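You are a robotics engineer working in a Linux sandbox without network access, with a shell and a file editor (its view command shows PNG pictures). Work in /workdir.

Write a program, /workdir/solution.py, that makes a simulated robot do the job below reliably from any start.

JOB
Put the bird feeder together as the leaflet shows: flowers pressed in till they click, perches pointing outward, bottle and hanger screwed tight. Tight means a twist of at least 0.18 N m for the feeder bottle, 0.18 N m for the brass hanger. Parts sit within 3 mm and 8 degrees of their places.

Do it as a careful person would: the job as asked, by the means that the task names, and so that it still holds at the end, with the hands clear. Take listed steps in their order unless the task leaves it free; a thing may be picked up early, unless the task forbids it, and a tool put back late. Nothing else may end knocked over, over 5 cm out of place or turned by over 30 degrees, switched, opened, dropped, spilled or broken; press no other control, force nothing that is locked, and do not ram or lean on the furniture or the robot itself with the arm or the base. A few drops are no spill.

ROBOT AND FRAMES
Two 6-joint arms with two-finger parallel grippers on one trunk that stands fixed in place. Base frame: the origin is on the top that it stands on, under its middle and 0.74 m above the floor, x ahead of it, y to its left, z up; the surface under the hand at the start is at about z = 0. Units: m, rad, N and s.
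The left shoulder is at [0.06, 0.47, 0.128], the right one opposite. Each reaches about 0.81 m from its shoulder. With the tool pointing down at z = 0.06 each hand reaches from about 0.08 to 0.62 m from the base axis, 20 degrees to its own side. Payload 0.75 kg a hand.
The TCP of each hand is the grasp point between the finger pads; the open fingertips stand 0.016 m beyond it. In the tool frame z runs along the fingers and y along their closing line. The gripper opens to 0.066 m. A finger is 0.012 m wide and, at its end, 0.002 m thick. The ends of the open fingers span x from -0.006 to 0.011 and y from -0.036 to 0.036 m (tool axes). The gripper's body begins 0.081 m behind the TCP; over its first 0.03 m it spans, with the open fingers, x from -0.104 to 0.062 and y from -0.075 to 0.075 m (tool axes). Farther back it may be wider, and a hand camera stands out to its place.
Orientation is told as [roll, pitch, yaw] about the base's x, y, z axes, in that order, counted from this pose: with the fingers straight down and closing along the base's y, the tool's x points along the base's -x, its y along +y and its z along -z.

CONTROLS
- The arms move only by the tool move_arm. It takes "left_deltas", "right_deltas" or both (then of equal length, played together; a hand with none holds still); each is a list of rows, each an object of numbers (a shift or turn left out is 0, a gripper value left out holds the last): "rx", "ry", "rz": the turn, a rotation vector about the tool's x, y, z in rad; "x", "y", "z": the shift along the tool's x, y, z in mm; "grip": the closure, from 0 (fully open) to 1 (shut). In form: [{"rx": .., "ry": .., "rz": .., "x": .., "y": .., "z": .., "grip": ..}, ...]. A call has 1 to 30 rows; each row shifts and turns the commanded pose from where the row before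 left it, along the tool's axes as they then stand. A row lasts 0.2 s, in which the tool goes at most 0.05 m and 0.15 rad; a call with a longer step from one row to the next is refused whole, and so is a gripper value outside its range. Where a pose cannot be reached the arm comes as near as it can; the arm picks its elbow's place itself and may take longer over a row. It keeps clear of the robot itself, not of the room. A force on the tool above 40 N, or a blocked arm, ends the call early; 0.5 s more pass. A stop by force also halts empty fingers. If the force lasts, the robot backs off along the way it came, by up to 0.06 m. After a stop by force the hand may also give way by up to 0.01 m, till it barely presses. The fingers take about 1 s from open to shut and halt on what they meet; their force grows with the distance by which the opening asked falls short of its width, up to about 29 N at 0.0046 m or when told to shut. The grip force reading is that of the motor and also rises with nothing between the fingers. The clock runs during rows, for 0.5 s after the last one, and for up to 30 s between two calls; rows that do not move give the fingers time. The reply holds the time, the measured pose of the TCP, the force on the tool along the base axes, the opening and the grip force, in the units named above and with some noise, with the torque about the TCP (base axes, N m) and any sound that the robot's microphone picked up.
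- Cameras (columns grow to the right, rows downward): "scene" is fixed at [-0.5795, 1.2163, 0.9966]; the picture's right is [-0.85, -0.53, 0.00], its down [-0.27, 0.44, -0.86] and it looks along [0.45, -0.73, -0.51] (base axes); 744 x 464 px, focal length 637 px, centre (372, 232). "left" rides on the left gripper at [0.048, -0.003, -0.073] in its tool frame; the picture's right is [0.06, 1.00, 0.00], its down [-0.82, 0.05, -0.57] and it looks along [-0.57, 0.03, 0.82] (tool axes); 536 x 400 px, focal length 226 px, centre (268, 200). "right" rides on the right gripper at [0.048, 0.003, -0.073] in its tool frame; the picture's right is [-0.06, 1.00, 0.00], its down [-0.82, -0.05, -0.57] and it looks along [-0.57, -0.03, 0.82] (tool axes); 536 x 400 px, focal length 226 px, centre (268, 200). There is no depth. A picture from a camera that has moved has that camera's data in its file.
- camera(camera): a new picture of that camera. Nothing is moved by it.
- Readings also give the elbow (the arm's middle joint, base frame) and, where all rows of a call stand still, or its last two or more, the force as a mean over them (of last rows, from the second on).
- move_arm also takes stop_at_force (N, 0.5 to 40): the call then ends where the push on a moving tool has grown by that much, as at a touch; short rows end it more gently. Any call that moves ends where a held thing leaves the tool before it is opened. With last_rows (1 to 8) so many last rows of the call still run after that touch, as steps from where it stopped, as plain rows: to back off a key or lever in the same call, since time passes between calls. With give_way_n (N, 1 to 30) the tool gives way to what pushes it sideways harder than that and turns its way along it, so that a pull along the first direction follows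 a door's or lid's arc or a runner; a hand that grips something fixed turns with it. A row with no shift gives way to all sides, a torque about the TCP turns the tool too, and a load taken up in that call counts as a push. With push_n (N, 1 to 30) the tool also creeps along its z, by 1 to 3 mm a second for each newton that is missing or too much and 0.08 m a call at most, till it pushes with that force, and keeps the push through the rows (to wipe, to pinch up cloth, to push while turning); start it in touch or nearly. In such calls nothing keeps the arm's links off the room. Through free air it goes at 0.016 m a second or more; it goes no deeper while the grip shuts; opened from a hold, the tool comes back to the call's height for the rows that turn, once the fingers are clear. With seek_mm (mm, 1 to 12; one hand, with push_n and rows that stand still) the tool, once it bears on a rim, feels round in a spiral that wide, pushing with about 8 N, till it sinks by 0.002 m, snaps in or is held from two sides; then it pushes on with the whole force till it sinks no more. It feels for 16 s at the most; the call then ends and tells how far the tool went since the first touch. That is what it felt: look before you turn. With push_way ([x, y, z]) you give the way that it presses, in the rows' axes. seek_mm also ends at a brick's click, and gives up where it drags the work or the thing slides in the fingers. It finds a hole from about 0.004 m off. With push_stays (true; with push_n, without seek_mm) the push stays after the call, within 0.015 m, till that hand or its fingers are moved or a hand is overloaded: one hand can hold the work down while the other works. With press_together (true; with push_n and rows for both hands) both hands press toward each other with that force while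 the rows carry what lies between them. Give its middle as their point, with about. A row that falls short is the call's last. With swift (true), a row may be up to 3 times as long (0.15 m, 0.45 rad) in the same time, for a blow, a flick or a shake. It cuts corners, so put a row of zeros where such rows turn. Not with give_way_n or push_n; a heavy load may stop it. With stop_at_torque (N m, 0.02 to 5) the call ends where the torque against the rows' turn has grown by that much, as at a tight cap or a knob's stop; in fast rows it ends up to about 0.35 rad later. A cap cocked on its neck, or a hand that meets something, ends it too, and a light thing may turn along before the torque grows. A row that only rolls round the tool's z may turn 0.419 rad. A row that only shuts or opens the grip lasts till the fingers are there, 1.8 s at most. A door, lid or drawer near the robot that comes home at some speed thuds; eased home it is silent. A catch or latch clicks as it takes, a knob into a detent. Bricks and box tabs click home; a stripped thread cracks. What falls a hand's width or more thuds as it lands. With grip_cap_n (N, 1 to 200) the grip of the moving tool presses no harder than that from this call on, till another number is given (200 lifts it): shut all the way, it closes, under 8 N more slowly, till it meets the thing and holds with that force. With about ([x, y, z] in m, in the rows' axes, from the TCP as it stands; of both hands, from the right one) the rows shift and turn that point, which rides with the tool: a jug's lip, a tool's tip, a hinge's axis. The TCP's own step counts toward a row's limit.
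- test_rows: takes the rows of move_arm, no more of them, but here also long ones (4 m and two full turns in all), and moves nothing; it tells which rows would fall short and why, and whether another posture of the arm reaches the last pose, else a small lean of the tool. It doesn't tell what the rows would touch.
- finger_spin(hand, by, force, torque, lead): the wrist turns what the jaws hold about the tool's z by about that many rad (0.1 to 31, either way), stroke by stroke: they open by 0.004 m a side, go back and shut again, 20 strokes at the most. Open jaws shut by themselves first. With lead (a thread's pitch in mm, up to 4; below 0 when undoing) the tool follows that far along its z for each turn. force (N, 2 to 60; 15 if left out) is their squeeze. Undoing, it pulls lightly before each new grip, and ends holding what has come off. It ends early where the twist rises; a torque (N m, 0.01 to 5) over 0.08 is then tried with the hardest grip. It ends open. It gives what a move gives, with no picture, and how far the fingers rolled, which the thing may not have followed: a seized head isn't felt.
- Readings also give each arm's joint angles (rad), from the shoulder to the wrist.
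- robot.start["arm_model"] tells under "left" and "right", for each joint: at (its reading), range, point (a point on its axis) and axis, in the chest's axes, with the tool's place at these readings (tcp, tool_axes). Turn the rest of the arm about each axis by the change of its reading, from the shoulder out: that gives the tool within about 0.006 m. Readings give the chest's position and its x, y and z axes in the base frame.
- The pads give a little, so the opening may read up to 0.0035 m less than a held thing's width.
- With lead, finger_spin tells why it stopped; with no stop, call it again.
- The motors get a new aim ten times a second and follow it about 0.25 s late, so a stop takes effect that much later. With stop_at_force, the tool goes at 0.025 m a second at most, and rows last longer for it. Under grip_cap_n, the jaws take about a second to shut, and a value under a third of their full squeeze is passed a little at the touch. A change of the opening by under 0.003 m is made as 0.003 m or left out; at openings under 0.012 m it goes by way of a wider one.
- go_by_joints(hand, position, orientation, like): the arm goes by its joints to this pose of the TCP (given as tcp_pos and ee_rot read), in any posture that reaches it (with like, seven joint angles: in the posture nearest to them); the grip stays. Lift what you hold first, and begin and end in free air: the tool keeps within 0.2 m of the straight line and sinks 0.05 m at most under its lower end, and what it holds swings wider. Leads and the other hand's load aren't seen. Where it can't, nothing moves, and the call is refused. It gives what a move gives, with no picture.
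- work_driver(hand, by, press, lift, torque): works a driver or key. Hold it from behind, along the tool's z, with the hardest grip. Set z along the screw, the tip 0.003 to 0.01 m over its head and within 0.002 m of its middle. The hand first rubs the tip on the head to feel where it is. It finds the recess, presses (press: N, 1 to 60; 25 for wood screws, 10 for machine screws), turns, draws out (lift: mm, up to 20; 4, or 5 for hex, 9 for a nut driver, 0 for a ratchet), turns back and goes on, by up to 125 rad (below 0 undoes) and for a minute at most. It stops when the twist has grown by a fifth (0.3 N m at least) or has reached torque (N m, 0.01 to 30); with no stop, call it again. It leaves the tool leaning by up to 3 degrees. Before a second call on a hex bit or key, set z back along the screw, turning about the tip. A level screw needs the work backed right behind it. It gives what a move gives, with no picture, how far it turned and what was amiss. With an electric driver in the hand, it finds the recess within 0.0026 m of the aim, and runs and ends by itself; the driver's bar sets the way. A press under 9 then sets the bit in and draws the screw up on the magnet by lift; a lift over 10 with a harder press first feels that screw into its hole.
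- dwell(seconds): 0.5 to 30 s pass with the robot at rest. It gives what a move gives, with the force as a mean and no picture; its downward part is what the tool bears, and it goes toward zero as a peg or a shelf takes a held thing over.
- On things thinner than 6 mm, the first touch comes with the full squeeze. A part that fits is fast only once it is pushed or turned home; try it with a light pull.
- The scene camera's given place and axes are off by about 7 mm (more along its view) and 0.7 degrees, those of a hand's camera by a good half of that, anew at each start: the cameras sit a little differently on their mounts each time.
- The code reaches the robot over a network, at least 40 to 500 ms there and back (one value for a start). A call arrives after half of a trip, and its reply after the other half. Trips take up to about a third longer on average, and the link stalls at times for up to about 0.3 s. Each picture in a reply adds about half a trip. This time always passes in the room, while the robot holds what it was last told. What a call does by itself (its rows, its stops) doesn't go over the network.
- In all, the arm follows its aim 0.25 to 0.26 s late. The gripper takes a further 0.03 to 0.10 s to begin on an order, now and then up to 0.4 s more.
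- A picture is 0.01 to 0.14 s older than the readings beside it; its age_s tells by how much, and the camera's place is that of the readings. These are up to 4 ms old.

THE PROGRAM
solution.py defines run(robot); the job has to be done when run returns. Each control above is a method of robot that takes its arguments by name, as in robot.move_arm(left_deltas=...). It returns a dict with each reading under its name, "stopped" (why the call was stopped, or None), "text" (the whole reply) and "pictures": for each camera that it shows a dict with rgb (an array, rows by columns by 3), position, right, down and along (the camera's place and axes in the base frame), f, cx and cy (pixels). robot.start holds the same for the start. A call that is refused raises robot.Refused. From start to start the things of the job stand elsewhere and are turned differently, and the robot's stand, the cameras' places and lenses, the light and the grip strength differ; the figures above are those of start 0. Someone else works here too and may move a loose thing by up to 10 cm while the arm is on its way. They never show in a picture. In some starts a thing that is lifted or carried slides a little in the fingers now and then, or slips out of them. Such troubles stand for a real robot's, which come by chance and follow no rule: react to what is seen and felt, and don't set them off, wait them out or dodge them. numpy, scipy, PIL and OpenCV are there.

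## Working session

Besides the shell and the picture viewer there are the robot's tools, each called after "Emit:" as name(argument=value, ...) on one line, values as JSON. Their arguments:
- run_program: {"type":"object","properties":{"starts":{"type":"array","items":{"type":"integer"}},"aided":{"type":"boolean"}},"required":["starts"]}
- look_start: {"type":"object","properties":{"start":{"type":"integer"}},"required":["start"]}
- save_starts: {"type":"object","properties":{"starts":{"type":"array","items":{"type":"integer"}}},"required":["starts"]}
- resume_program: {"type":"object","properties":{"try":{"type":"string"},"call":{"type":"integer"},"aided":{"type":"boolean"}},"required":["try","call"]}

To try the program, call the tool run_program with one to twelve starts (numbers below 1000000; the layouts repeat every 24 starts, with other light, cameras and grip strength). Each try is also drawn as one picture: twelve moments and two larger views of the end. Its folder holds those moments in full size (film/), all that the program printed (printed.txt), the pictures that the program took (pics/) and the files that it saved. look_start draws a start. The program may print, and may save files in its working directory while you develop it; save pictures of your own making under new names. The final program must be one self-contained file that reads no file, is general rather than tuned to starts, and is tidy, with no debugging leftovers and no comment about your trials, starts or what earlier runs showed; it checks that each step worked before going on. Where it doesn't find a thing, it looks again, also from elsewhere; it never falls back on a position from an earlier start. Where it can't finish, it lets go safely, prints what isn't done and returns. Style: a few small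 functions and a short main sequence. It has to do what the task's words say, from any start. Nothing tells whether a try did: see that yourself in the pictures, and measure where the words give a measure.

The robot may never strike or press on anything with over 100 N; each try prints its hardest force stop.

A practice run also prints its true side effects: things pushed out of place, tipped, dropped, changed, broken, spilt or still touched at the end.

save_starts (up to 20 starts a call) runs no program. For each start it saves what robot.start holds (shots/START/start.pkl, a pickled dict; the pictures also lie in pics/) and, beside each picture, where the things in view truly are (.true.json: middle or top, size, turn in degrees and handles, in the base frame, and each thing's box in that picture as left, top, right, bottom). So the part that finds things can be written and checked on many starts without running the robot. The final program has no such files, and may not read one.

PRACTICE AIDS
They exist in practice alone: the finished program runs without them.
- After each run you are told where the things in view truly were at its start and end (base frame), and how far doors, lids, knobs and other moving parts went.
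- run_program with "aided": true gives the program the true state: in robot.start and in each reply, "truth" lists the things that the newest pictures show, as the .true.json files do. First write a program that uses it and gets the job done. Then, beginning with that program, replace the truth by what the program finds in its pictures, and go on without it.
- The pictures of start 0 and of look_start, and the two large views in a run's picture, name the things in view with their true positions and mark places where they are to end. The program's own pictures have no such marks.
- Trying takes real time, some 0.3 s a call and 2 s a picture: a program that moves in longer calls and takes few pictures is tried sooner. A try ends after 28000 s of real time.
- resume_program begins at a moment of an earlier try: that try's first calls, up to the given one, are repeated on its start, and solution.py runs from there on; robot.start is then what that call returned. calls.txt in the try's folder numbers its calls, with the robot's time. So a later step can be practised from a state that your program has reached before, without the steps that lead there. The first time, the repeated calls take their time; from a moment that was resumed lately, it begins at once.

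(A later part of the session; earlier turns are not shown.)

```bash
cd /workdir/runs; for r in 029_start109 029_start108; do echo == $r; sed -n '/CHECKPOINT hanger0/,$p' $r/out.txt | grep -v stroke | cut -c1-190 | head -60; done
```

```text
== 029_start109
#672 CHECKPOINT hanger0 672
#675 plan hanger [ 405.83 -458.2     8.61] 108 right tilts 43 37 None [ 405.46 -460.54    6.14]
#681 pick hanger right miss [ 0.98 -0.35  0.96] q 0.74 open 0.0251 23.5
#681 close 0 0
#684 held hanger [-0.14  0.18 -0.72] [-0.    0.01 -0.34] q 0.54 91 91 open 0.0251
#686 put [ 2.93  2.66 -0.44] [2.7, 1.9, 4.3]
#692 plan hanger [ 409.92 -456.36   22.45] 1 right tilts 1 0 0 [257.54 -37.76 184.05]
#700 pick hanger right miss [ 2.16 -0.89 -0.17] q 0.53 open 0.0251 22.8
#700 close 0 0
#703 held hanger [ 0.2   0.48 -1.11] [-0.04  0.03  2.59] q 0.46 59 45 open 0.0251
#703 dish [-0.21  0.28  0.27] [ 0.11 -0.07 -0.1 ] 0.81 319
#707 lined [-0.55  0.17 -0.44]
#712 lower [-1.35  0.05  8.36] [8.6, 20.4, 9.5] 0
#713 borne [259.24 -35.92 207.11] q5 -2.85 F [1.1, 0.7, 13.4] twist 0.021 open 0.0251 22.6 brace [0.4, 0.0, 0.0]
#715 first turn [258.45 -36.57 199.37] q5 2.798 F [-6.9, -18.0, -3.6] twist 0.069 open 0.0232 22.9 brace [0.8, 0.3, -0.5]
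#716 held hanger [-0.1  -2.83 -3.27] [-0.26  0.02  1.07] q 0.19 25 25 open 0.0232
#716 over [ 0.84 -0.67  0.64] [ 0.16 -0.93 36.4 ]
#716 SETBACK the hanger has turned in the fingers
#719 STOP move_arm stopped in row 8 (right hand): the force on the tool passed its limit at 60 N (the readings are from after the stop); the commanded pose is now the measured one
#719 SETBACK the hanger slipped out of the fingers
#747    TEXT move_arm heard: thud
#752 SETBACK the dish is not to be seen
#780 SETBACK the dish is not to be seen
#810 SETBACK the dish is not to be seen
#841 SETBACK the dish is not to be seen
#871 SETBACK the dish is not to be seen
#925 SETBACK the dish is not to be seen
#954 SETBACK the dish is not to be seen
#983 SETBACK the dish is not to be seen
#983 TROUBLE there were too many setbacks
== 029_start108
#636 CHECKPOINT hanger0 636
#641 plan hanger [ 238.7  -431.03    8.23] 109 right tilts 44 37 None [105.46 105.54   6.14]
#651 pick hanger right miss [-1.08 -0.88 -1.2 ] q 0.72 open 0.0249 33.0
#651 close 0 0
#655 held hanger [ 0.44 -0.48 -1.9 ] [-0.02 -0.23 -0.35] q 0.55 78 82 open 0.0249
#657 put [-0.37 -1.12  0.27] [2.0, 6.9, 0.6]
#663 plan hanger [105.51 101.92  22.17] 0 left tilts 0 0 4 [267.62  17.62 184.08]
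#671 pick hanger left miss [-0.37 -0.46 -0.04] q 0.51 open 0.0249 32.9
#671 close 0 0
#674 held hanger [-0.02 -0.47 -1.65] [ 0.01 -0.05  2.78] q 0.3 38 50 open 0.0249
#674 dish [0.36 0.33 0.2 ] [ 0.01  0.01 -0.09] 0.77 281
#675 lined [ 0.22 -0.27 -0.67]
#680 lower [-0.83 -0.43  8.72] [13.0, -26.4, 12.0] 0
#681 borne [267.03  16.96 207.08] q5 -2.812 F [-0.6, 3.5, 11.6] twist 0.0 open 0.0249 32.6 brace [0.0, 1.4, -2.1]
#683 first turn [268.43  16.68 202.5 ] q5 2.794 F [2.3, -5.9, 14.8] twist 0.051 open 0.0232 32.5 brace [0.8, 1.3, -0.8]
#684 held hanger [-0.06  0.36  1.62] [ 0.02 -0.01 -0.31] q 0.12 16 20 open 0.0232
#684 over [-0.66 -1.22  3.62] [-0.26  0.15 38.8 ]
#684 SETBACK the hanger has turned in the fingers
#688 held hanger [-0.22  0.4   1.91] [ 0.01 -0.01 -0.35] q 0.14 18 21 open 0.0232
#690 put [-1.22 -3.52  4.2 ] [-0.4, -1.0, 9.0]
#699 plan hanger [107.37 101.44  22.37] 4 left tilts 4 0 5 [267.66  17.32 183.27]
#708 pick hanger left miss [ 0.39 -0.32 -0.72] q 0.53 open 0.0249 33.2
#708 close 0 0
#711 held hanger [ 0.3  -0.14 -2.18] [ 0.44 -0.03  4.58] q 0.53 65 56 open 0.0249
#711 dish [0.05 0.09 1.02] [-0.08 -0.01  0.27] 0.77 291
#718 lined [-0.06 -0.64  0.57]
#723 lower [ 0.41 -0.66  8.47] [12.4, -25.5, 12.9] 0
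#724 borne [267.63  17.56 206.69] q5 -2.854 F [2.8, -3.0, 13.5] twist -0.01 open 0.0249 33.1 brace [-0.5, 0.3, 0.3]
#726 first turn [268.22  17.68 201.81] q5 2.792 F [3.1, -8.9, 15.3] twist 0.069 open 0.0249 32.9 brace [-0.2, 0.2, 1.0]
#727 held hanger [ 0.02 -0.04 -0.41] [-0.05 -0.09 -0.3 ] q 0.49 59 54 open 0.0249
#727 over [1.28 0.14 3.03] [-0.08 -0.12 37.  ]
#731 in place hanger [ 0.34 -0.36 -0.12] [-0.36 -0.83 -0.58] 0.53 56 colour 0.87 dish 0.63
#733 dish [-0.15 -0.04 -0.15] [-0.01  0.02 -0.03] 0.63 296
#736 regrip miss [ 0.47 -0.02  1.36]
#738 regripped [268.43  16.87 204.2 ] q5 -2.797 F [0.8, -2.6, 0.4] twist 0.01 open 0.0246 33.4 brace [0.3, 0.9, -0.4]
#747 dish [-0.28  0.25  0.28] [-0.05 -0.03 -0.73] 0.52 248
#749 regrip miss [0.07 0.86 0.59]
#751 regripped [268.93  16.48 203.19] q5 -2.799 F [0.9, -2.3, -0.1] twist -0.04 open 0.0249 32.9 brace [0.4, 0.3, -0.6]
#760 dish [-0.17  0.05  0.13] [-0.03 -0.06 -0.26] 0.52 246
#761 regrip miss [-0.68  0.72 -0.85]
#763 regripped [268.53  16.48 202.7 ] q5 -2.791 F [-2.8, 6.7, 0.6] twist -0.011 open 0.0241 33.3 brace [-0.7, 0.1, 0.0]
#772 dish [-3.61 -5.42  0.02] [-0.19  0.09  1.44] 0.49 237
#776 regrip miss [-0.14 -1.37 -2.72]
#778 regripped [271.29  22.76 204.51] q5 -2.798 F [-9.8, 19.6, -8.2] twist 0.019 open 0.0241 33.1 brace [0.3, -0.4, 0.7]
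#790 in place perch [ 0.38 -0.1   0.74] [-0.    0.45 -0.13] 0.52 34 colour 0.74 dish 0.77
#790 in place perch [ 0.17 -0.23  0.08] [ 0.3   0.26 -0.24] 0.58 32 colour 0.53 dish 0.77
#790 in place perch [-0.11 -0.51 -0.23] [0.03 0.55 1.41] 0.66 49 colour 0.66 dish 0.77
#790 in place perch [-0.03 -0.17 -0.57] [0.2  0.26 1.03] 0.61 36 colour 0.61 dish 0.77
```

```bash
cd /workdir/runs; sed -n '/CHECKPOINT seal0/,$p' 029_start113/out.txt | cut -c1-170 | head -70; echo; sed -n '/CHECKPOINT perch3/,$p' 029_start114/out.txt | cut -c1-170 | head -30; echo; sed -n '/CHECKPOINT flower0/,/CHECKPOINT perch0/p' 029_start117/out.txt | cut -c1-170
```

```text
#403 CHECKPOINT seal0 403
#405 plan seal [418.22 356.42   7.4 ] 1 left tilts 1 0 0 [248.62  22.38  24.91]
#413 pick seal left miss [ 0.04 -0.37 -1.87] q 0.74 open 0.0471 6.8
#413 close 0 0
#417 held seal [ 0.09 -0.97 -0.7 ] [-0.01 -0.08  1.  ] q 0.81 169 169 open 0.0471
#417 dish [ 0.35  0.39 -0.08] [0.19 0.19 0.11] 0.68 298
#418 lined [0.09 0.27 0.03]
#432 lower [ 2.13 -0.66  0.03] [-0.8, -0.8, 10.2] 0
#434 held seal [  0.69  -0.33 -11.3 ] [-2.   19.68  0.68] q 0.68 22 135 open 0.0462
#434 over [-0.42 -0.17 10.97] [ 1.99 19.64 -0.44]
#437 held seal [ 0.03  0.05 -0.31] [-0.07  0.37 -0.59] q 0.71 140 145 open 0.0462
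#437 dish [ 0.04  0.17 -0.22] [ 0.24 -0.1   0.3 ] 0.61 253
#438 lined [ 0.44 -0.1  -0.24]
#447 lower [ 1.41 -0.62 10.29] [0.3, 3.2, 14.0] 0
#450 lower [ 4.62  0.56 10.27] [-0.4, 0.3, 13.4] 0.004
#453 lower [9.46 2.4  9.53] [1.1, 1.7, 11.6] 0.006
#455 held seal [-0.65  0.21 -1.86] [ 0.75 34.31 -2.3 ] q 0.82 6 114 open 0.0459
#455 over [12.69  2.79 13.12] [-0.48 32.23  1.02]
#458 held seal [ 0.02  0.27 -0.33] [ 0.01  0.32 -0.61] q 0.66 103 140 open 0.0459
#458 dish [ 0.24 -0.09 -0.47] [ 0.31 -0.33 -0.3 ] 0.38 148
#467 lined [1.17 0.7  2.4 ]
#469 lower [ 2.79  1.03 26.63] [-0.4, 0.3, 10.5] 0
#472 lower [ 5.38  1.26 24.68] [-0.8, 1.9, 11.1] 0.004
#475 lower [ 9.15  2.21 23.27] [2.2, -1.7, 10.1] 0.006
#478 held seal [ 0.26 -0.11 -0.4 ] [-0.01  0.11 -0.12] q 0.64 105 139 open 0.0459
#478 SETBACK the dish is not where it was
#481 held seal [ 0.4  -0.03  3.43] [-0.   -0.16  0.26] q 0.28 37 40 open 0.0459
#483 put [-2.3  -0.56 10.  ] [-4.0, 0.1, 14.0]
#492 plan seal [419.67 350.95   7.26] 0 left tilts 0 0 0 [247.79  24.32  24.98]
#499 pick seal left miss [ 0.57 -0.52 -0.47] q 0.73 open 0.0462 6.9
#499 close 0 0
#504 held seal [-0.79 -0.96  0.91] [-0.01  0.22  0.05] q 0.71 146 151 open 0.0459
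#504 dish [ 0.56  0.51 -0.36] [-0.07 -0.04  0.08] 0.64 274
#506 lined [-0.12  0.28  0.91]
#521 lower [-2.96 -0.75  0.82] [0.8, 0.4, 11.4] 0
#523 held seal [-1.24 -0.3  -4.77] [-0.04 -0.04  0.26] q 0.28 56 52 open 0.0462
#523 over [-1.5  -0.3   4.86] [ 0.17  0.65 -0.01]
#526 in place seal [-1.75 -0.31 13.69] [ 0.08 -3.55  0.4 ] 0.61 127 colour 0.76 dish 0.65
#530 in place seal [-1.15 -0.04 10.53] [0.01 0.99 0.12] 0.65 84 colour 0.86 dish 0.7
#533 in place seal [-1.94 -0.26 12.87] [ 1.04 -1.71 -1.21] 0.68 101 colour 0.79 dish 0.68
#537 in place seal [-1.17 -0.27 10.23] [-0.52 -0.81 -1.29] 0.68 98 colour 0.85 dish 0.69
#537 SETBACK a seal did not stay in its place
#573 plan seal [249.37  24.15  31.68] 1 right tilts 1 0 0 [248.09  23.23  24.84]
#576 SETBACK the seal is not where it was
#639 plan seal [248.86  22.15  30.92] 0 right tilts 0 0 0 [247.9   23.86  24.44]
#644 SETBACK the seal is not where it was
#662 dragged seal [250.27  22.29  59.73] [0.02 0.06 0.  ] left
#662 SETBACK the seal cannot be gripped where it lies
#675 plan seal [250.28  28.63  30.69] 1 left tilts 1 0 0 [248.69  26.21  24.69]
#680 SETBACK the seal is not where it was
#714 plan seal [250.27  28.63  30.79] 1 right tilts 1 1 0 [248.93  26.01  24.9 ]
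#717 SETBACK the seal is not where it was
#783 plan seal [249.81  28.92  31.09] 1 left tilts 1 0 0 [248.65  26.29  25.03]
#787 SETBACK the seal is not where it was
#940 TROUBLE no seal is to be found

#374 CHECKPOINT perch3 374
#404 plan perch [104.19  43.53   7.42] 26 right tilts 51 51 None [ 158.03 -224.8     1.49]
#409 SETBACK the perch is not where it was
#440 dragged perch [106.28  41.73  46.72] [-0.02  0.06  0.  ] left
#440 SETBACK there is no way to move the perch
#472 SETBACK the fingertips cannot get at a part
#479 SETBACK the fingertips cannot get at a part
#510 SETBACK the fingertips cannot get at a part
#518 SETBACK the fingertips cannot get at a part
#524 SETBACK the fingertips cannot get at a part
#533 SETBACK the fingertips cannot get at a part
#542 SETBACK the fingertips cannot get at a part
#573 SETBACK the fingertips cannot get at a part
#573 TROUBLE there were too many setbacks

#105 CHECKPOINT flower0 105
#107 plan flower [171.13 281.96  12.71] 0 left tilts 15 15 3 [254.66  34.75  26.51]
#115 pick flower left miss [-1.09 -0.41 -0.96] q 0.59 open 0.0265 33.1
#115 close 0 0
#118 held flower [-0.01  0.56 -0.52] [0.02 0.04 0.61] q 0.54 45 49 open 0.0265
#118 dish [-0.18  0.69 -0.16] [-0.02  0.27 -0.03] 0.82 321
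#123 lined [ 0.11 -0.05  0.62]
#133    TEXT move_arm heard: snap
#133 lower [0.06 0.3  0.7 ] [0.8, -0.8, 13.6] 0
#137 in place flower [-0.36 -0.17  1.  ] [-0.33  0.48  0.24] 0.6 53 colour 0.9 dish 0.83
#137 CHECKPOINT flower1 137
#140 plan flower [428.11 288.43  12.79] 0 left tilts 15 15 0 [186.04  15.53  26.12]
#146 pick flower left miss [-1.6   0.23 -0.79] q 0.63 open 0.0265 33.3
#146 close 0 0
#149 held flower [-0.1   0.48 -1.09] [0.03 0.01 0.26] q 0.56 47 46 open 0.0265
#149 dish [-0.   -0.36  0.39] [0.06 0.07 0.01] 0.82 270
#150 lined [ 0.1  -0.14 -0.16]
#159    TEXT move_arm heard: snap
#160 lower [ 0.87 -0.19  0.24] [1.8, -3.5, 15.3] 0
#164 in place flower [-0.2  -0.14  0.73] [-0.08  0.24 -0.1 ] 0.62 54 colour 0.86 dish 0.8
#164 CHECKPOINT flower2 164
#168 plan flower [184.76 109.81  12.56] 0 right tilts 15 15 0 [204.51 -52.65  26.69]
#173 SETBACK the flower is not where it was
#202 plan flower [145.06 113.37  12.41] 0 right tilts 15 15 0 [204.57 -52.83  25.92]
#206 SETBACK the flower is not where it was
#241 plan flower [145.   113.7   12.28] 0 left tilts 15 15 0 [204.89 -53.18  27.09]
#248 pick flower left miss [-1.07  0.6  -0.3 ] q 0.54 open 0.0263 32.5
#248 close 0 0
#252 held flower [-0.08  0.6  -0.8 ] [0.02 0.04 0.23] q 0.54 45 49 open 0.0263
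#252 dish [ 0.33 -0.21 -0.44] [-0.03 -0.01 -0.02] 0.79 320
#253 lined [-0.08  0.53 -1.15]
#262 lower [-1.19  1.09  4.28] [-1.5, 1.4, 15.6] 0
#263    TEXT move_arm heard: snap
#263 bear 14 [-0.21  0.64 -0.41] [4.2, -16.6, 15.5]
#267 in place flower [-0.24 -0.06  0.59] [-0.14  0.27 -0.12] 0.59 53 colour 0.91 dish 0.74
#267 CHECKPOINT flower3 267
#271 plan flower [258.12 115.65   9.71] 57 left tilts 45 15 0 [272.23 -33.39  26.4 ]
#281 pick flower left miss [ 0.49 -1.43 -3.72] q 0.65 open 0.0266 33.2
#281 close 0 0
#284 held flower [0.86 0.26 0.54] [-0.07 -0.01  0.64] q 0.55 49 52 open 0.0266
#284 dish [ 0.21  0.1  -0.17] [-0.06 -0.16 -0.18] 0.68 200
#286 lined [-0.13  0.02 -0.43]
#293 lower [ 0.47 -0.61  4.36] [-2.4, 4.4, 9.6] 0
#294 bear 14 [-0.82 -0.26  2.14] [3.3, -4.6, 15.7]
#295 bear 19 [-2.21  0.21  1.69] [1.7, -2.1, 21.8]
#296 bear 24 [-2.61  0.5   1.3 ] [1.0, -1.2, 24.6]
#298 held flower [ 0.27  0.08 -2.68] [ 0.   -0.08 -0.13] q 0.38 34 49 open 0.0263
#298 over [-4.44  0.16  2.58] [0.07 0.94 0.46]
#298 SETBACK the flower does not click in
#300 held flower [ 0.14 -0.19 -1.52] [ 0.03 -0.13 -0.33] q 0.39 34 51 open 0.0263
#302 put [-3.36  0.14  3.31] [5.8, -3.5, 6.8]
#335 plan flower [261.27 119.67   9.53] 57 left tilts 44 15 0 [273.07 -33.11  26.77]
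#345 pick flower left miss [ 1.2  -0.27 -2.74] q 0.62 open 0.0266 33.1
#345 close 6 0
#349 held flower [ 0.09  0.32 -0.88] [-0.04  0.04  0.05] q 0.59 50 50 open 0.0266
#349 dish [ 0.56 -0.48 -0.32] [ 0.02  0.05 -0.09] 0.71 245
#350 lined [ 0.13 -0.61  0.57]
#358 lower [1.92 0.03 4.09] [3.4, -5.3, 13.8] 0
#359 bear 14 [-0.64  0.13  2.68] [-1.0, 4.2, 14.4]
#360 bear 19 [-1.9   0.15  1.03] [-1.3, 3.0, 16.9]
#361 bear 24 [-2.85  0.89 -0.27] [3.9, -7.1, 25.4]
#363 held flower [-0.07  0.06 -2.89] [-0.02 -0.16  0.48] q 0.53 45 51 open 0.0264
#363 over [-4.15  0.36  1.81] [ 0.13  0.62 -1.06]
#363 SETBACK the flower does not click in
#368 held flower [ 0.54  0.24 -0.92] [ 0.01 -0.1   0.08] q 0.31 27 32 open 0.0267
#369 STOP move_arm stopped in row 7 (left hand): the force on the tool passed its limit at 40 N (the readings are from after the stop); the commanded pose is now the meas
#370 STOP move_arm stopped in row 15 (left hand): the force on the tool passed its limit at 42 N (the readings are from after the stop); the commanded pose is now the mea
#370 put [-31.27   9.91  19.71] [-6.1, 3.5, -0.3]
#398 site [220. -20.   0.] []
#401 plan dish [268.08  84.67  26.05] 2 left tilts 17 15 4 [220. -20.   0.]
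#407 pick dish left miss [-1.06  0.03 -1.01] q 0.69 open 0.0314 32.9
#407 close 19 13
#409    TEXT move_arm heard: thud
#411 held dish [-0.29  0.41  0.12] [-0.08 -0.07 -0.24] q 0.58 271 272 open 0.0314
#413 put [ 0.47 -0.28 -0.16] [-2.0, 4.9, 1.5]
#415 site [230. -20.   0.] []
#476 dragged flower [ 59.66 -31.89  56.66] [0.06 0.02 0.  ] right
#476 SETBACK there is no way to move the flower
#515 dragged flower [ 59.54 -31.23  56.66] [0.06 0.02 0.  ] right
#515 SETBACK there is no way to move the flower
#524 plan flower [ 51.02 -27.49   9.62] 57 right tilts 44 15 0 [245.1  -62.68  26.17]
#531 pick flower right miss [ 0.07 -0.53  0.23] q 0.66 open 0.0263 33.1
#531 close 178 22
#536 held flower [-0.46 -0.04 -0.67] [0.01 0.05 0.15] q 0.62 47 48 open 0.0263
#536 dish [-0.38 -0.04  1.26] [ 0.12 -0.14  0.07] 0.65 258
#538 lined [ 0.51 -0.07  0.28]
#543 lower [1.42 0.37 7.26] [6.6, 13.0, 16.3] 0
#546 lower [1.54 0.29 4.56] [-0.7, 0.1, 11.7] 0.004
#547 bear 14 [0.64 0.08 3.68] [2.4, 5.3, 19.3]
#548 bear 19 [1.35 0.   2.94] [6.2, 11.1, 25.5]
#549 bear 24 [ 1.91  0.06 -0.63] [5.0, 7.8, 24.4]
#551 held flower [ 0.48 -0.11 -1.32] [-0.01  0.05 -0.  ] q 0.43 33 47 open 0.0263
#551 over [ 3.22 -0.11  0.01] [ 0.11 -0.82  1.03]
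#565    TEXT move_arm heard: snap
#567 on top right 0 [-1.92  2.76 -0.65] True
#570 in place flower [0.7  1.22 0.45] [-1.08  1.15 -0.1 ] 0.6 35 colour 0.59 dish 0.61
#570 CHECKPOINT perch0 570
```

```bash
cd /workdir; wc -l src/*.py; cat src/a_geom.py src/b_arm.py
```

```text
  103 src/a_geom.py
  254 src/b_arm.py
  208 src/c_vision.py
  141 src/d_parts.py
  314 src/e_world.py
  209 src/f_look.py
  101 src/g_plan.py
  164 src/h_handle.py
  237 src/i_fit.py
  154 src/j_job.py
 1885 total
"""Put the bird feeder together with two arms, guided by their hand cameras.

Poses are 4x4 matrices in the base frame; shapes are lists of convex point sets.
"""
import contextlib
import copy
import functools
import itertools

import cv2
import numpy as np
from scipy.optimize import least_squares
from scipy.spatial import ConvexHull
from scipy.spatial.transform import Rotation

MM = 0.001
DEG = np.pi / 180
X, Y, Z = np.eye(3)
inv = np.linalg.inv
norm = np.linalg.norm


class Trouble(Exception):
    """A step could not be done."""


class Setback(Trouble):
    """One try at a step failed; it may be tried again."""


class Blocked(Setback):
    """A part cannot be gripped or brought to its goal as things lie."""


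# ---------------------------------------------------------------- geometry

def pose(shift=(0, 0, 0), turn=(0, 0, 0)):
    """Pose, or stack of poses, from shifts and rotation vectors."""
    shift, turn = np.broadcast_arrays(np.asarray(shift, float), np.asarray(turn, float))
    T = np.zeros(shift.shape[:-1] + (4, 4))
    R = Rotation.from_rotvec(turn.reshape(-1, 3).copy()).as_matrix()
    T[..., :3, :3], T[..., :3, 3], T[..., 3, 3] = R.reshape(T[..., :3, :3].shape), shift, 1
    return T


def turned(axis, angle):
    return pose(turn=np.multiply.outer(angle, axis))


def raised(T, height):
    return pose(height * Z) @ T


def rotvec(T):
    return Rotation.from_matrix(T[..., :3, :3]).as_rotvec()


def apply(T, points):
    return points @ np.swapaxes(T[..., :3, :3], -1, -2) + (
        T[..., None, :3, 3] if np.ndim(points) > 1 else T[..., :3, 3])


def tilt(T):
    return np.arccos(np.clip(T[..., 2, 2], -1, 1))


def ramp(x, zero, one):
    return np.clip((x - zero) / (one - zero), 0, 1)


def around(n):
    return np.arange(n) * 2 * np.pi / n


def lathe(*profile, n=24):
    """Solid of revolution through (radius, height) pairs in mm."""
    a, grow = around(n), 1 + (np.pi / n) ** 2 / 3
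    return MM * np.vstack([np.c_[grow * r * np.cos(a), grow * r * np.sin(a), np.full(n, z)]
                           for r, z in profile])


def ring(*profile, n=24):
    rims = lathe(*profile, n=n).reshape(-1, n, 3)
    return [rims[:, [i - 1, i]].reshape(-1, 3) for i in range(n)]


def box(xs, ys, zs):
    """Box between limits in mm."""
    return MM * np.array([(x, y, z) for x in xs for y in ys for z in zs], float)


def skin(pieces, spacing):
    """Points spread over the surface of a shape."""
    points = []
    for piece in pieces:
        for corners in piece[ConvexHull(piece).simplices]:
            n = int(norm(corners - np.roll(corners, 1, 0), axis=1).max() / spacing * 2) + 1
            mix = [(i, j, n - i - j) for i in range(n + 1) for j in range(n + 1 - i)]
            points.append(np.array(mix) / n @ corners)
    points = np.vstack(pieces + points)
    return points[np.unique(np.round(points / spacing), axis=0, return_index=True)[1]]


# ---------------------------------------------------------------- arms

DOWN = turned(Y, np.pi)                 # the tool's axes at roll = pitch = yaw = 0
UPPER_ARM = np.array([0.05955, 0, 0.3])
FOREARM, HAND = 0.3, 0.1998
LOWEST = np.array([-2.9, -1.7, 0.1, -2.6, 0.25, -2.9])
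HIGHEST = np.array([2.9, 1.15, 2.9, 2.6, 2.1, 2.9])
STRETCH = 0.598                         # farthest the wrist is sent from the shoulder
SLIP = np.array([2, 3, 4, 5, 5, 5]) * 0.001     # the least that each joint moves by
STIFFNESS = np.array([150, 275, 240, 50, 50, 15])   # of the joints, in N m per rad
DRAG = 8.5                              # more upward force than the joints' friction accounts for
WIDEST = 0.066


def finger(side, opening):
    """One finger in the tool's axes: its blade and its root."""
    blade = MM * np.array([(-2, 0, 16.4), (9, 0, 16.4), (-2, 2, 16.4), (9, 2, 16.4),
                           (-21, 5, -38), (19, 5, -38), (-21, 26, -38), (19, 26, -38)])
    root = box((-26, 26), (6, 34), (-60, -38))
    return [(piece + Y * opening / 2) * (1, side, 1) for piece in (blade, root)]


def chain(q):
    """Poses of the elbow, the wrist and the TCP from the shoulder, for joint angles q."""
    q = np.moveaxis(q, -1, 0)
    elbow = (turned(Z, q[0]) @ turned(Y, q[1]) @ pose(UPPER_ARM) @ turned(Y, q[2] - np.pi / 2))
    wrist = elbow @ pose(FOREARM * X) @ turned(X, q[3]) @ turned(Y, q[4])
    return elbow, wrist, wrist @ turned(X, q[5]) @ pose(HAND * X, np.pi / 2 * Y)


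def lag(q, way):
    """How far the soft joints rest from their aim after moving the given way."""
    elbow, wrist, tool = chain(q)
    lever = [(T[..., :2, 3] * np.stack([np.cos(q[..., 0]), np.sin(q[..., 0])], -1)).sum(-1)
             for T in (elbow, wrist, tool)]
    load = 7.0 * lever[0] + 6.4 * lever[1] + 3.2 * lever[2]
    sag, band = np.zeros(q.shape), np.zeros(q.shape) + (3, 7.5, 7, 3.5, 4, 3.5)
    sag[..., 1], sag[..., 2] = 3.9 + 2.95 * load, 8
    band[..., 1] += 1.95 * np.abs(load)
    return 0.001 * (sag - way * band)


class Arm:
    """One arm. Its readings are off by constant joint offsets, which calibrate() finds."""
    residue = np.eye(4)     # what was rounded off the last row
    played = 0              # rows since the last move by the joints

    def __init__(self, robot, name):
        self.robot, self.name = robot, name
        side = 1 if name == "right" else -1
        self.signs = np.array([side, 1, 1, side, 1, side])
        self.base = pose((0.06, -0.47 * side, 0.128))
        self.home = pose((0.3, -0.47 * side, 0.3)) @ DOWN
        self.offset = np.zeros(6)
        self.trim = np.zeros(6)         # learnt part of each joint's lag
        self.held, self.heard = None, ""
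        self.other = None
        self.balance = np.float32(1)    # colour balance of its camera
        self.read(robot.start)
        self.aim, self.aim_known = self.reading, False
        self.given_mount = inv(self.tool) @ camera_pose(robot.start["pictures"][name])
        self.mount = self.given_mount

    def forward(self, q):
        return self.base @ chain(q)[2]

    def inverse(self, T, stretch=STRETCH):
        """Joint angles for tool poses, and how far within the arm's limits they lie."""
        wrist = T[..., :3, 3] - HAND * T[..., :3, 2] - self.base[:3, 3]
        span, upper = norm(wrist, axis=-1), norm(UPPER_ARM)
        kink = np.arctan2(UPPER_ARM[0], UPPER_ARM[2])
        d = np.clip(span, 0.05, stretch)
        q0 = np.arctan2(wrist[..., 1], wrist[..., 0])
        q1 = (np.arccos(wrist[..., 2] / span) - kink
              - np.arccos((upper ** 2 + d ** 2 - FOREARM ** 2) / (2 * upper * d)))
        q2 = kink + np.arccos((d ** 2 - upper ** 2 - FOREARM ** 2) / (2 * upper * FOREARM))
        M = turned(Y, np.pi / 2 - q1 - q2) @ turned(Z, -q0) @ T @ turned(Y, -np.pi / 2)
        q = np.stack([q0, q1, q2, np.arctan2(M[..., 1, 0], -M[..., 2, 0]),
                      np.arccos(np.clip(M[..., 0, 0], -1, 1)),
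                      np.arctan2(M[..., 0, 1], M[..., 0, 2])], -1)
        room = np.minimum(q - self.offset - LOWEST, HIGHEST + self.offset - q).min(-1)
        return q, np.minimum(room, 10 * np.minimum(STRETCH - span, span - 0.17))

    def joints_read(self, T):
        return self.inverse(T, 0.6055)[0]

    def read(self, reply):
        turn = Rotation.from_euler("xyz", reply[self.name + "_ee_rot"]).as_rotvec()
        self.reading = self.joints_read(pose(reply[self.name + "_tcp_pos"], turn) @ DOWN)
        self.opening = reply[self.name + "_opening"]
        self.reply = reply

    @property
    def q(self):
        return self.reading + self.offset

    @property
    def tool(self):
        return self.forward(self.q)

    def rows(self, rows, **options):
        """Play rows; False if they ended early, after which neither arm's aim is known."""
        reply = self.robot.move_arm(**{self.name + "_deltas": rows}, **options)
        self.heard += reply.get("heard") or ""
        self.played += len(rows)
        ended = reply["stopped"] or "out of reach" in reply["text"]
        for arm in (self, self.other):
            arm.read(reply)
            if ended:
                arm.aim, arm.aim_known = arm.reading, False
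        if self.held and self.opening < self.held.width - 3.5 * MM:
            part = self.held.part
            part.T, part.support = part.kind.grounded(self.tool @ self.held.T), 0
            self.held = None
            raise Setback(f"the {part.kind.name} slipped out of the fingers")
        return not ended

    @property
    def twist(self):
        """The torque against a forward roll of the tool."""
        return -self.forward(self.reading)[:3, 2] @ self.reply[self.name + "_torque"]

    def roll(self, angle):
        """Turn the last joint to an angle."""
        n = int(abs(angle - self.aim[5]) / 0.41) + 1
        step = round(float(angle - self.aim[5]) / n, 3)
        self.aim = np.r_[self.aim[:5], self.aim[5] + n * step]
        self.rows([{"rz": step}] * n)

    def grip(self, opening, force=200):
        if abs(opening - self.opening) > 1.5 * MM:
            closure = float(np.clip(1 - opening / WIDEST, 0, 1))
            self.rows([{"grip": closure}, {}], grip_cap_n=force)

    def row(self, step):
        """A step as a row of round numbers, so that the aim does not drift."""
        step = self.residue @ step
        shift, turn = step[:3, 3].round(4), rotvec(step).round(3)
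        self.residue = inv(pose(shift, turn)) @ step
        return dict(zip(("x", "y", "z", "rx", "ry", "rz"), np.r_[shift / MM, turn].round(3).tolist()))

    def play(self, aims):
        """Command a series of joint readings; False if the move was stopped."""
        rows = []
        for aim in np.clip(aims, LOWEST - 0.03, HIGHEST + 0.03):
            for n in itertools.count(2):
                poses = self.forward(np.linspace(self.aim, aim, n))
                steps = inv(poses[:-1]) @ poses[1:]
                if max(norm(steps[:, :3, 3], axis=1)) < 0.048 and max(norm(rotvec(steps), axis=1)) < 0.145:
                    break
            rows += map(self.row, steps)
            self.aim = aim
        rows.append({})
        return all(self.rows(rows[i:i + 30]) for i in range(0, len(rows), 30))

    def aims(self, path, boost=0.0):
        """What to command for a series of true joint angles: each joint is led by its lag."""
        way = np.clip(np.diff(path, axis=0, prepend=[self.q]) / 0.0004, -1, 1)
        return path - self.offset - lag(path, way) - self.trim + way * boost

    def follow(self, path, boost=0.0):
        """Move through true joint angles and come to rest."""
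        aims = self.aims(np.vstack([path, path[-1]]), boost)
        return self.play(np.insert(aims, -1, aims[-2], 0))

    def glide(self, goal, step=0.012):
        """Move the tool straight to a pose, by steps of the given length."""
        start = self.tool
        move = inv(start) @ goal
        n = int(max(norm(move[:3, 3]), 0.2 * norm(rotvec(move))) / step) + 1
        t = np.arange(1, n + 1)[:, None] / n
        return self.follow(self.inverse(start @ pose(t * move[:3, 3], t * rotvec(move)))[0])

    def sink(self, depth):
        """Go down step by step, till something holds the hand up; gives how much is left to go."""
        start, left = self.tool, [depth]
        path = self.inverse(pose(-np.outer(np.arange(0.002, depth + 0.007, 0.002), Z)) @ start)[0]
        for aim in self.aims(path):
            free = self.play([aim])
            left.append(depth + (self.tool - start)[2, 3])
            stuck = len(left) > 2 and left[-3] - left[-1] < 1 * MM
            if not free or left[-1] < 1 * MM or (stuck and self.reply[self.name + "_ft_force"][2] > DRAG):
                break
        return left[-1]

    def stir(self, radius):
        """Strain the wrist once round a circle, so that a peg which rests on a rim slips in."""
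        circle = radius * np.c_[np.cos(around(8)), np.sin(around(8))]
        steps = np.zeros((10, 6))
        steps[:9, 3:5] = circle[[*range(8), 0]] @ np.linalg.pinv(self.jacobian()[:2, 3:5], 0.2).T
        self.play(self.aim + steps)

    def bear(self, force, over=None):
        """Bear down on what the hand touches, keeping over a pose if one is given.

        Only the shoulder is led past its friction, as the other joints would drag the tool aside.
        A force of 0 takes the strain out of the joints.
        """
        q = self.q if over is None else self.inverse(raised(over, (self.tool - over)[2, 3]))[0]
        q = q - force * self.jacobian()[2] / STIFFNESS
        aim = q - self.offset - lag(q, np.eye(6)[1] * (force > 0)) - self.trim
        if self.aim_known:
            self.play(np.linspace(self.aim, np.r_[aim[:5], self.aim[5]], 2 + int(force / 7))[1:])

    def miss(self, goal):
        move = inv(self.tool) @ goal
        return max(norm(move[:3, 3]), 0.04 * norm(rotvec(move)))

    def jacobian(self):
        """Shift and turn of the tool, in the base's axes, for a small move of each joint."""
        tool, moved = self.tool, self.forward(self.q + 1e-4 * np.eye(6))
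        return np.c_[(moved - tool)[:, :3, 3], rotvec(moved @ inv(tool))].T / 1e-4

    def settle(self, goal, aside=1.2 * MM, above=1.5 * MM, tries=8):
        """Nudge the tool onto a pose. The joints slip in jumps, so as few as possible move."""
        scale = 1 / np.array([aside, aside, above, 0.02, 0.02, 0.02])
        boost = np.zeros(6)
        for _ in range(tries):
            q, tool = self.q, self.tool
            error = scale * np.r_[(goal - tool)[:3, 3], rotvec(goal @ inv(tool))]
            if max(norm(error[:2]), *np.abs(error[2:])) < 1:
                return True
            J, choices = scale[:, None] * self.jacobian(), []
            for used in list(itertools.product((0, 1), repeat=6))[1:]:
                step = np.linalg.lstsq(J * used, error, rcond=None)[0] * used
                step = np.sign(step) * np.maximum(np.abs(step), SLIP)
                choices.append((norm(error - J @ step) ** 2 + norm(J * used * SLIP * 0.7) ** 2, step))
            step = min(choices, key=lambda choice: choice[0])[1]
            if not self.follow(q + step[None], boost):
                break
            stuck = np.abs(self.q - q) < 0.3 * np.abs(step)
            boost = np.where(stuck, boost + 0.002, 0)
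            self.trim += 0.25 * np.clip(self.q - q - step, -0.01, 0.01) * ~stuck
        return False

    def jump(self, q):
        """Go by the joints, which also makes the commanded pose known."""
        aim = q - self.offset - lag(q, np.clip((q - self.q) / 0.01, -1, 1))
        T = self.forward(aim)
        angles = Rotation.from_matrix((T @ DOWN)[:3, :3]).as_euler("xyz")
        try:
            self.read(self.robot.go_by_joints(
                hand=self.name, position=T[:3, 3].tolist(), orientation=angles.tolist(),
                like=np.insert(aim * self.signs, 2, 0).tolist()))
        except self.robot.Refused:
            self.follow(q[None])
            return
        self.aim_known, self.played = not self.reply["stopped"], 0
        self.aim = aim if self.aim_known else self.reading

    def picture(self):
        return Picture(self, self.robot.camera(camera=self.name)["pictures"][self.name])
```

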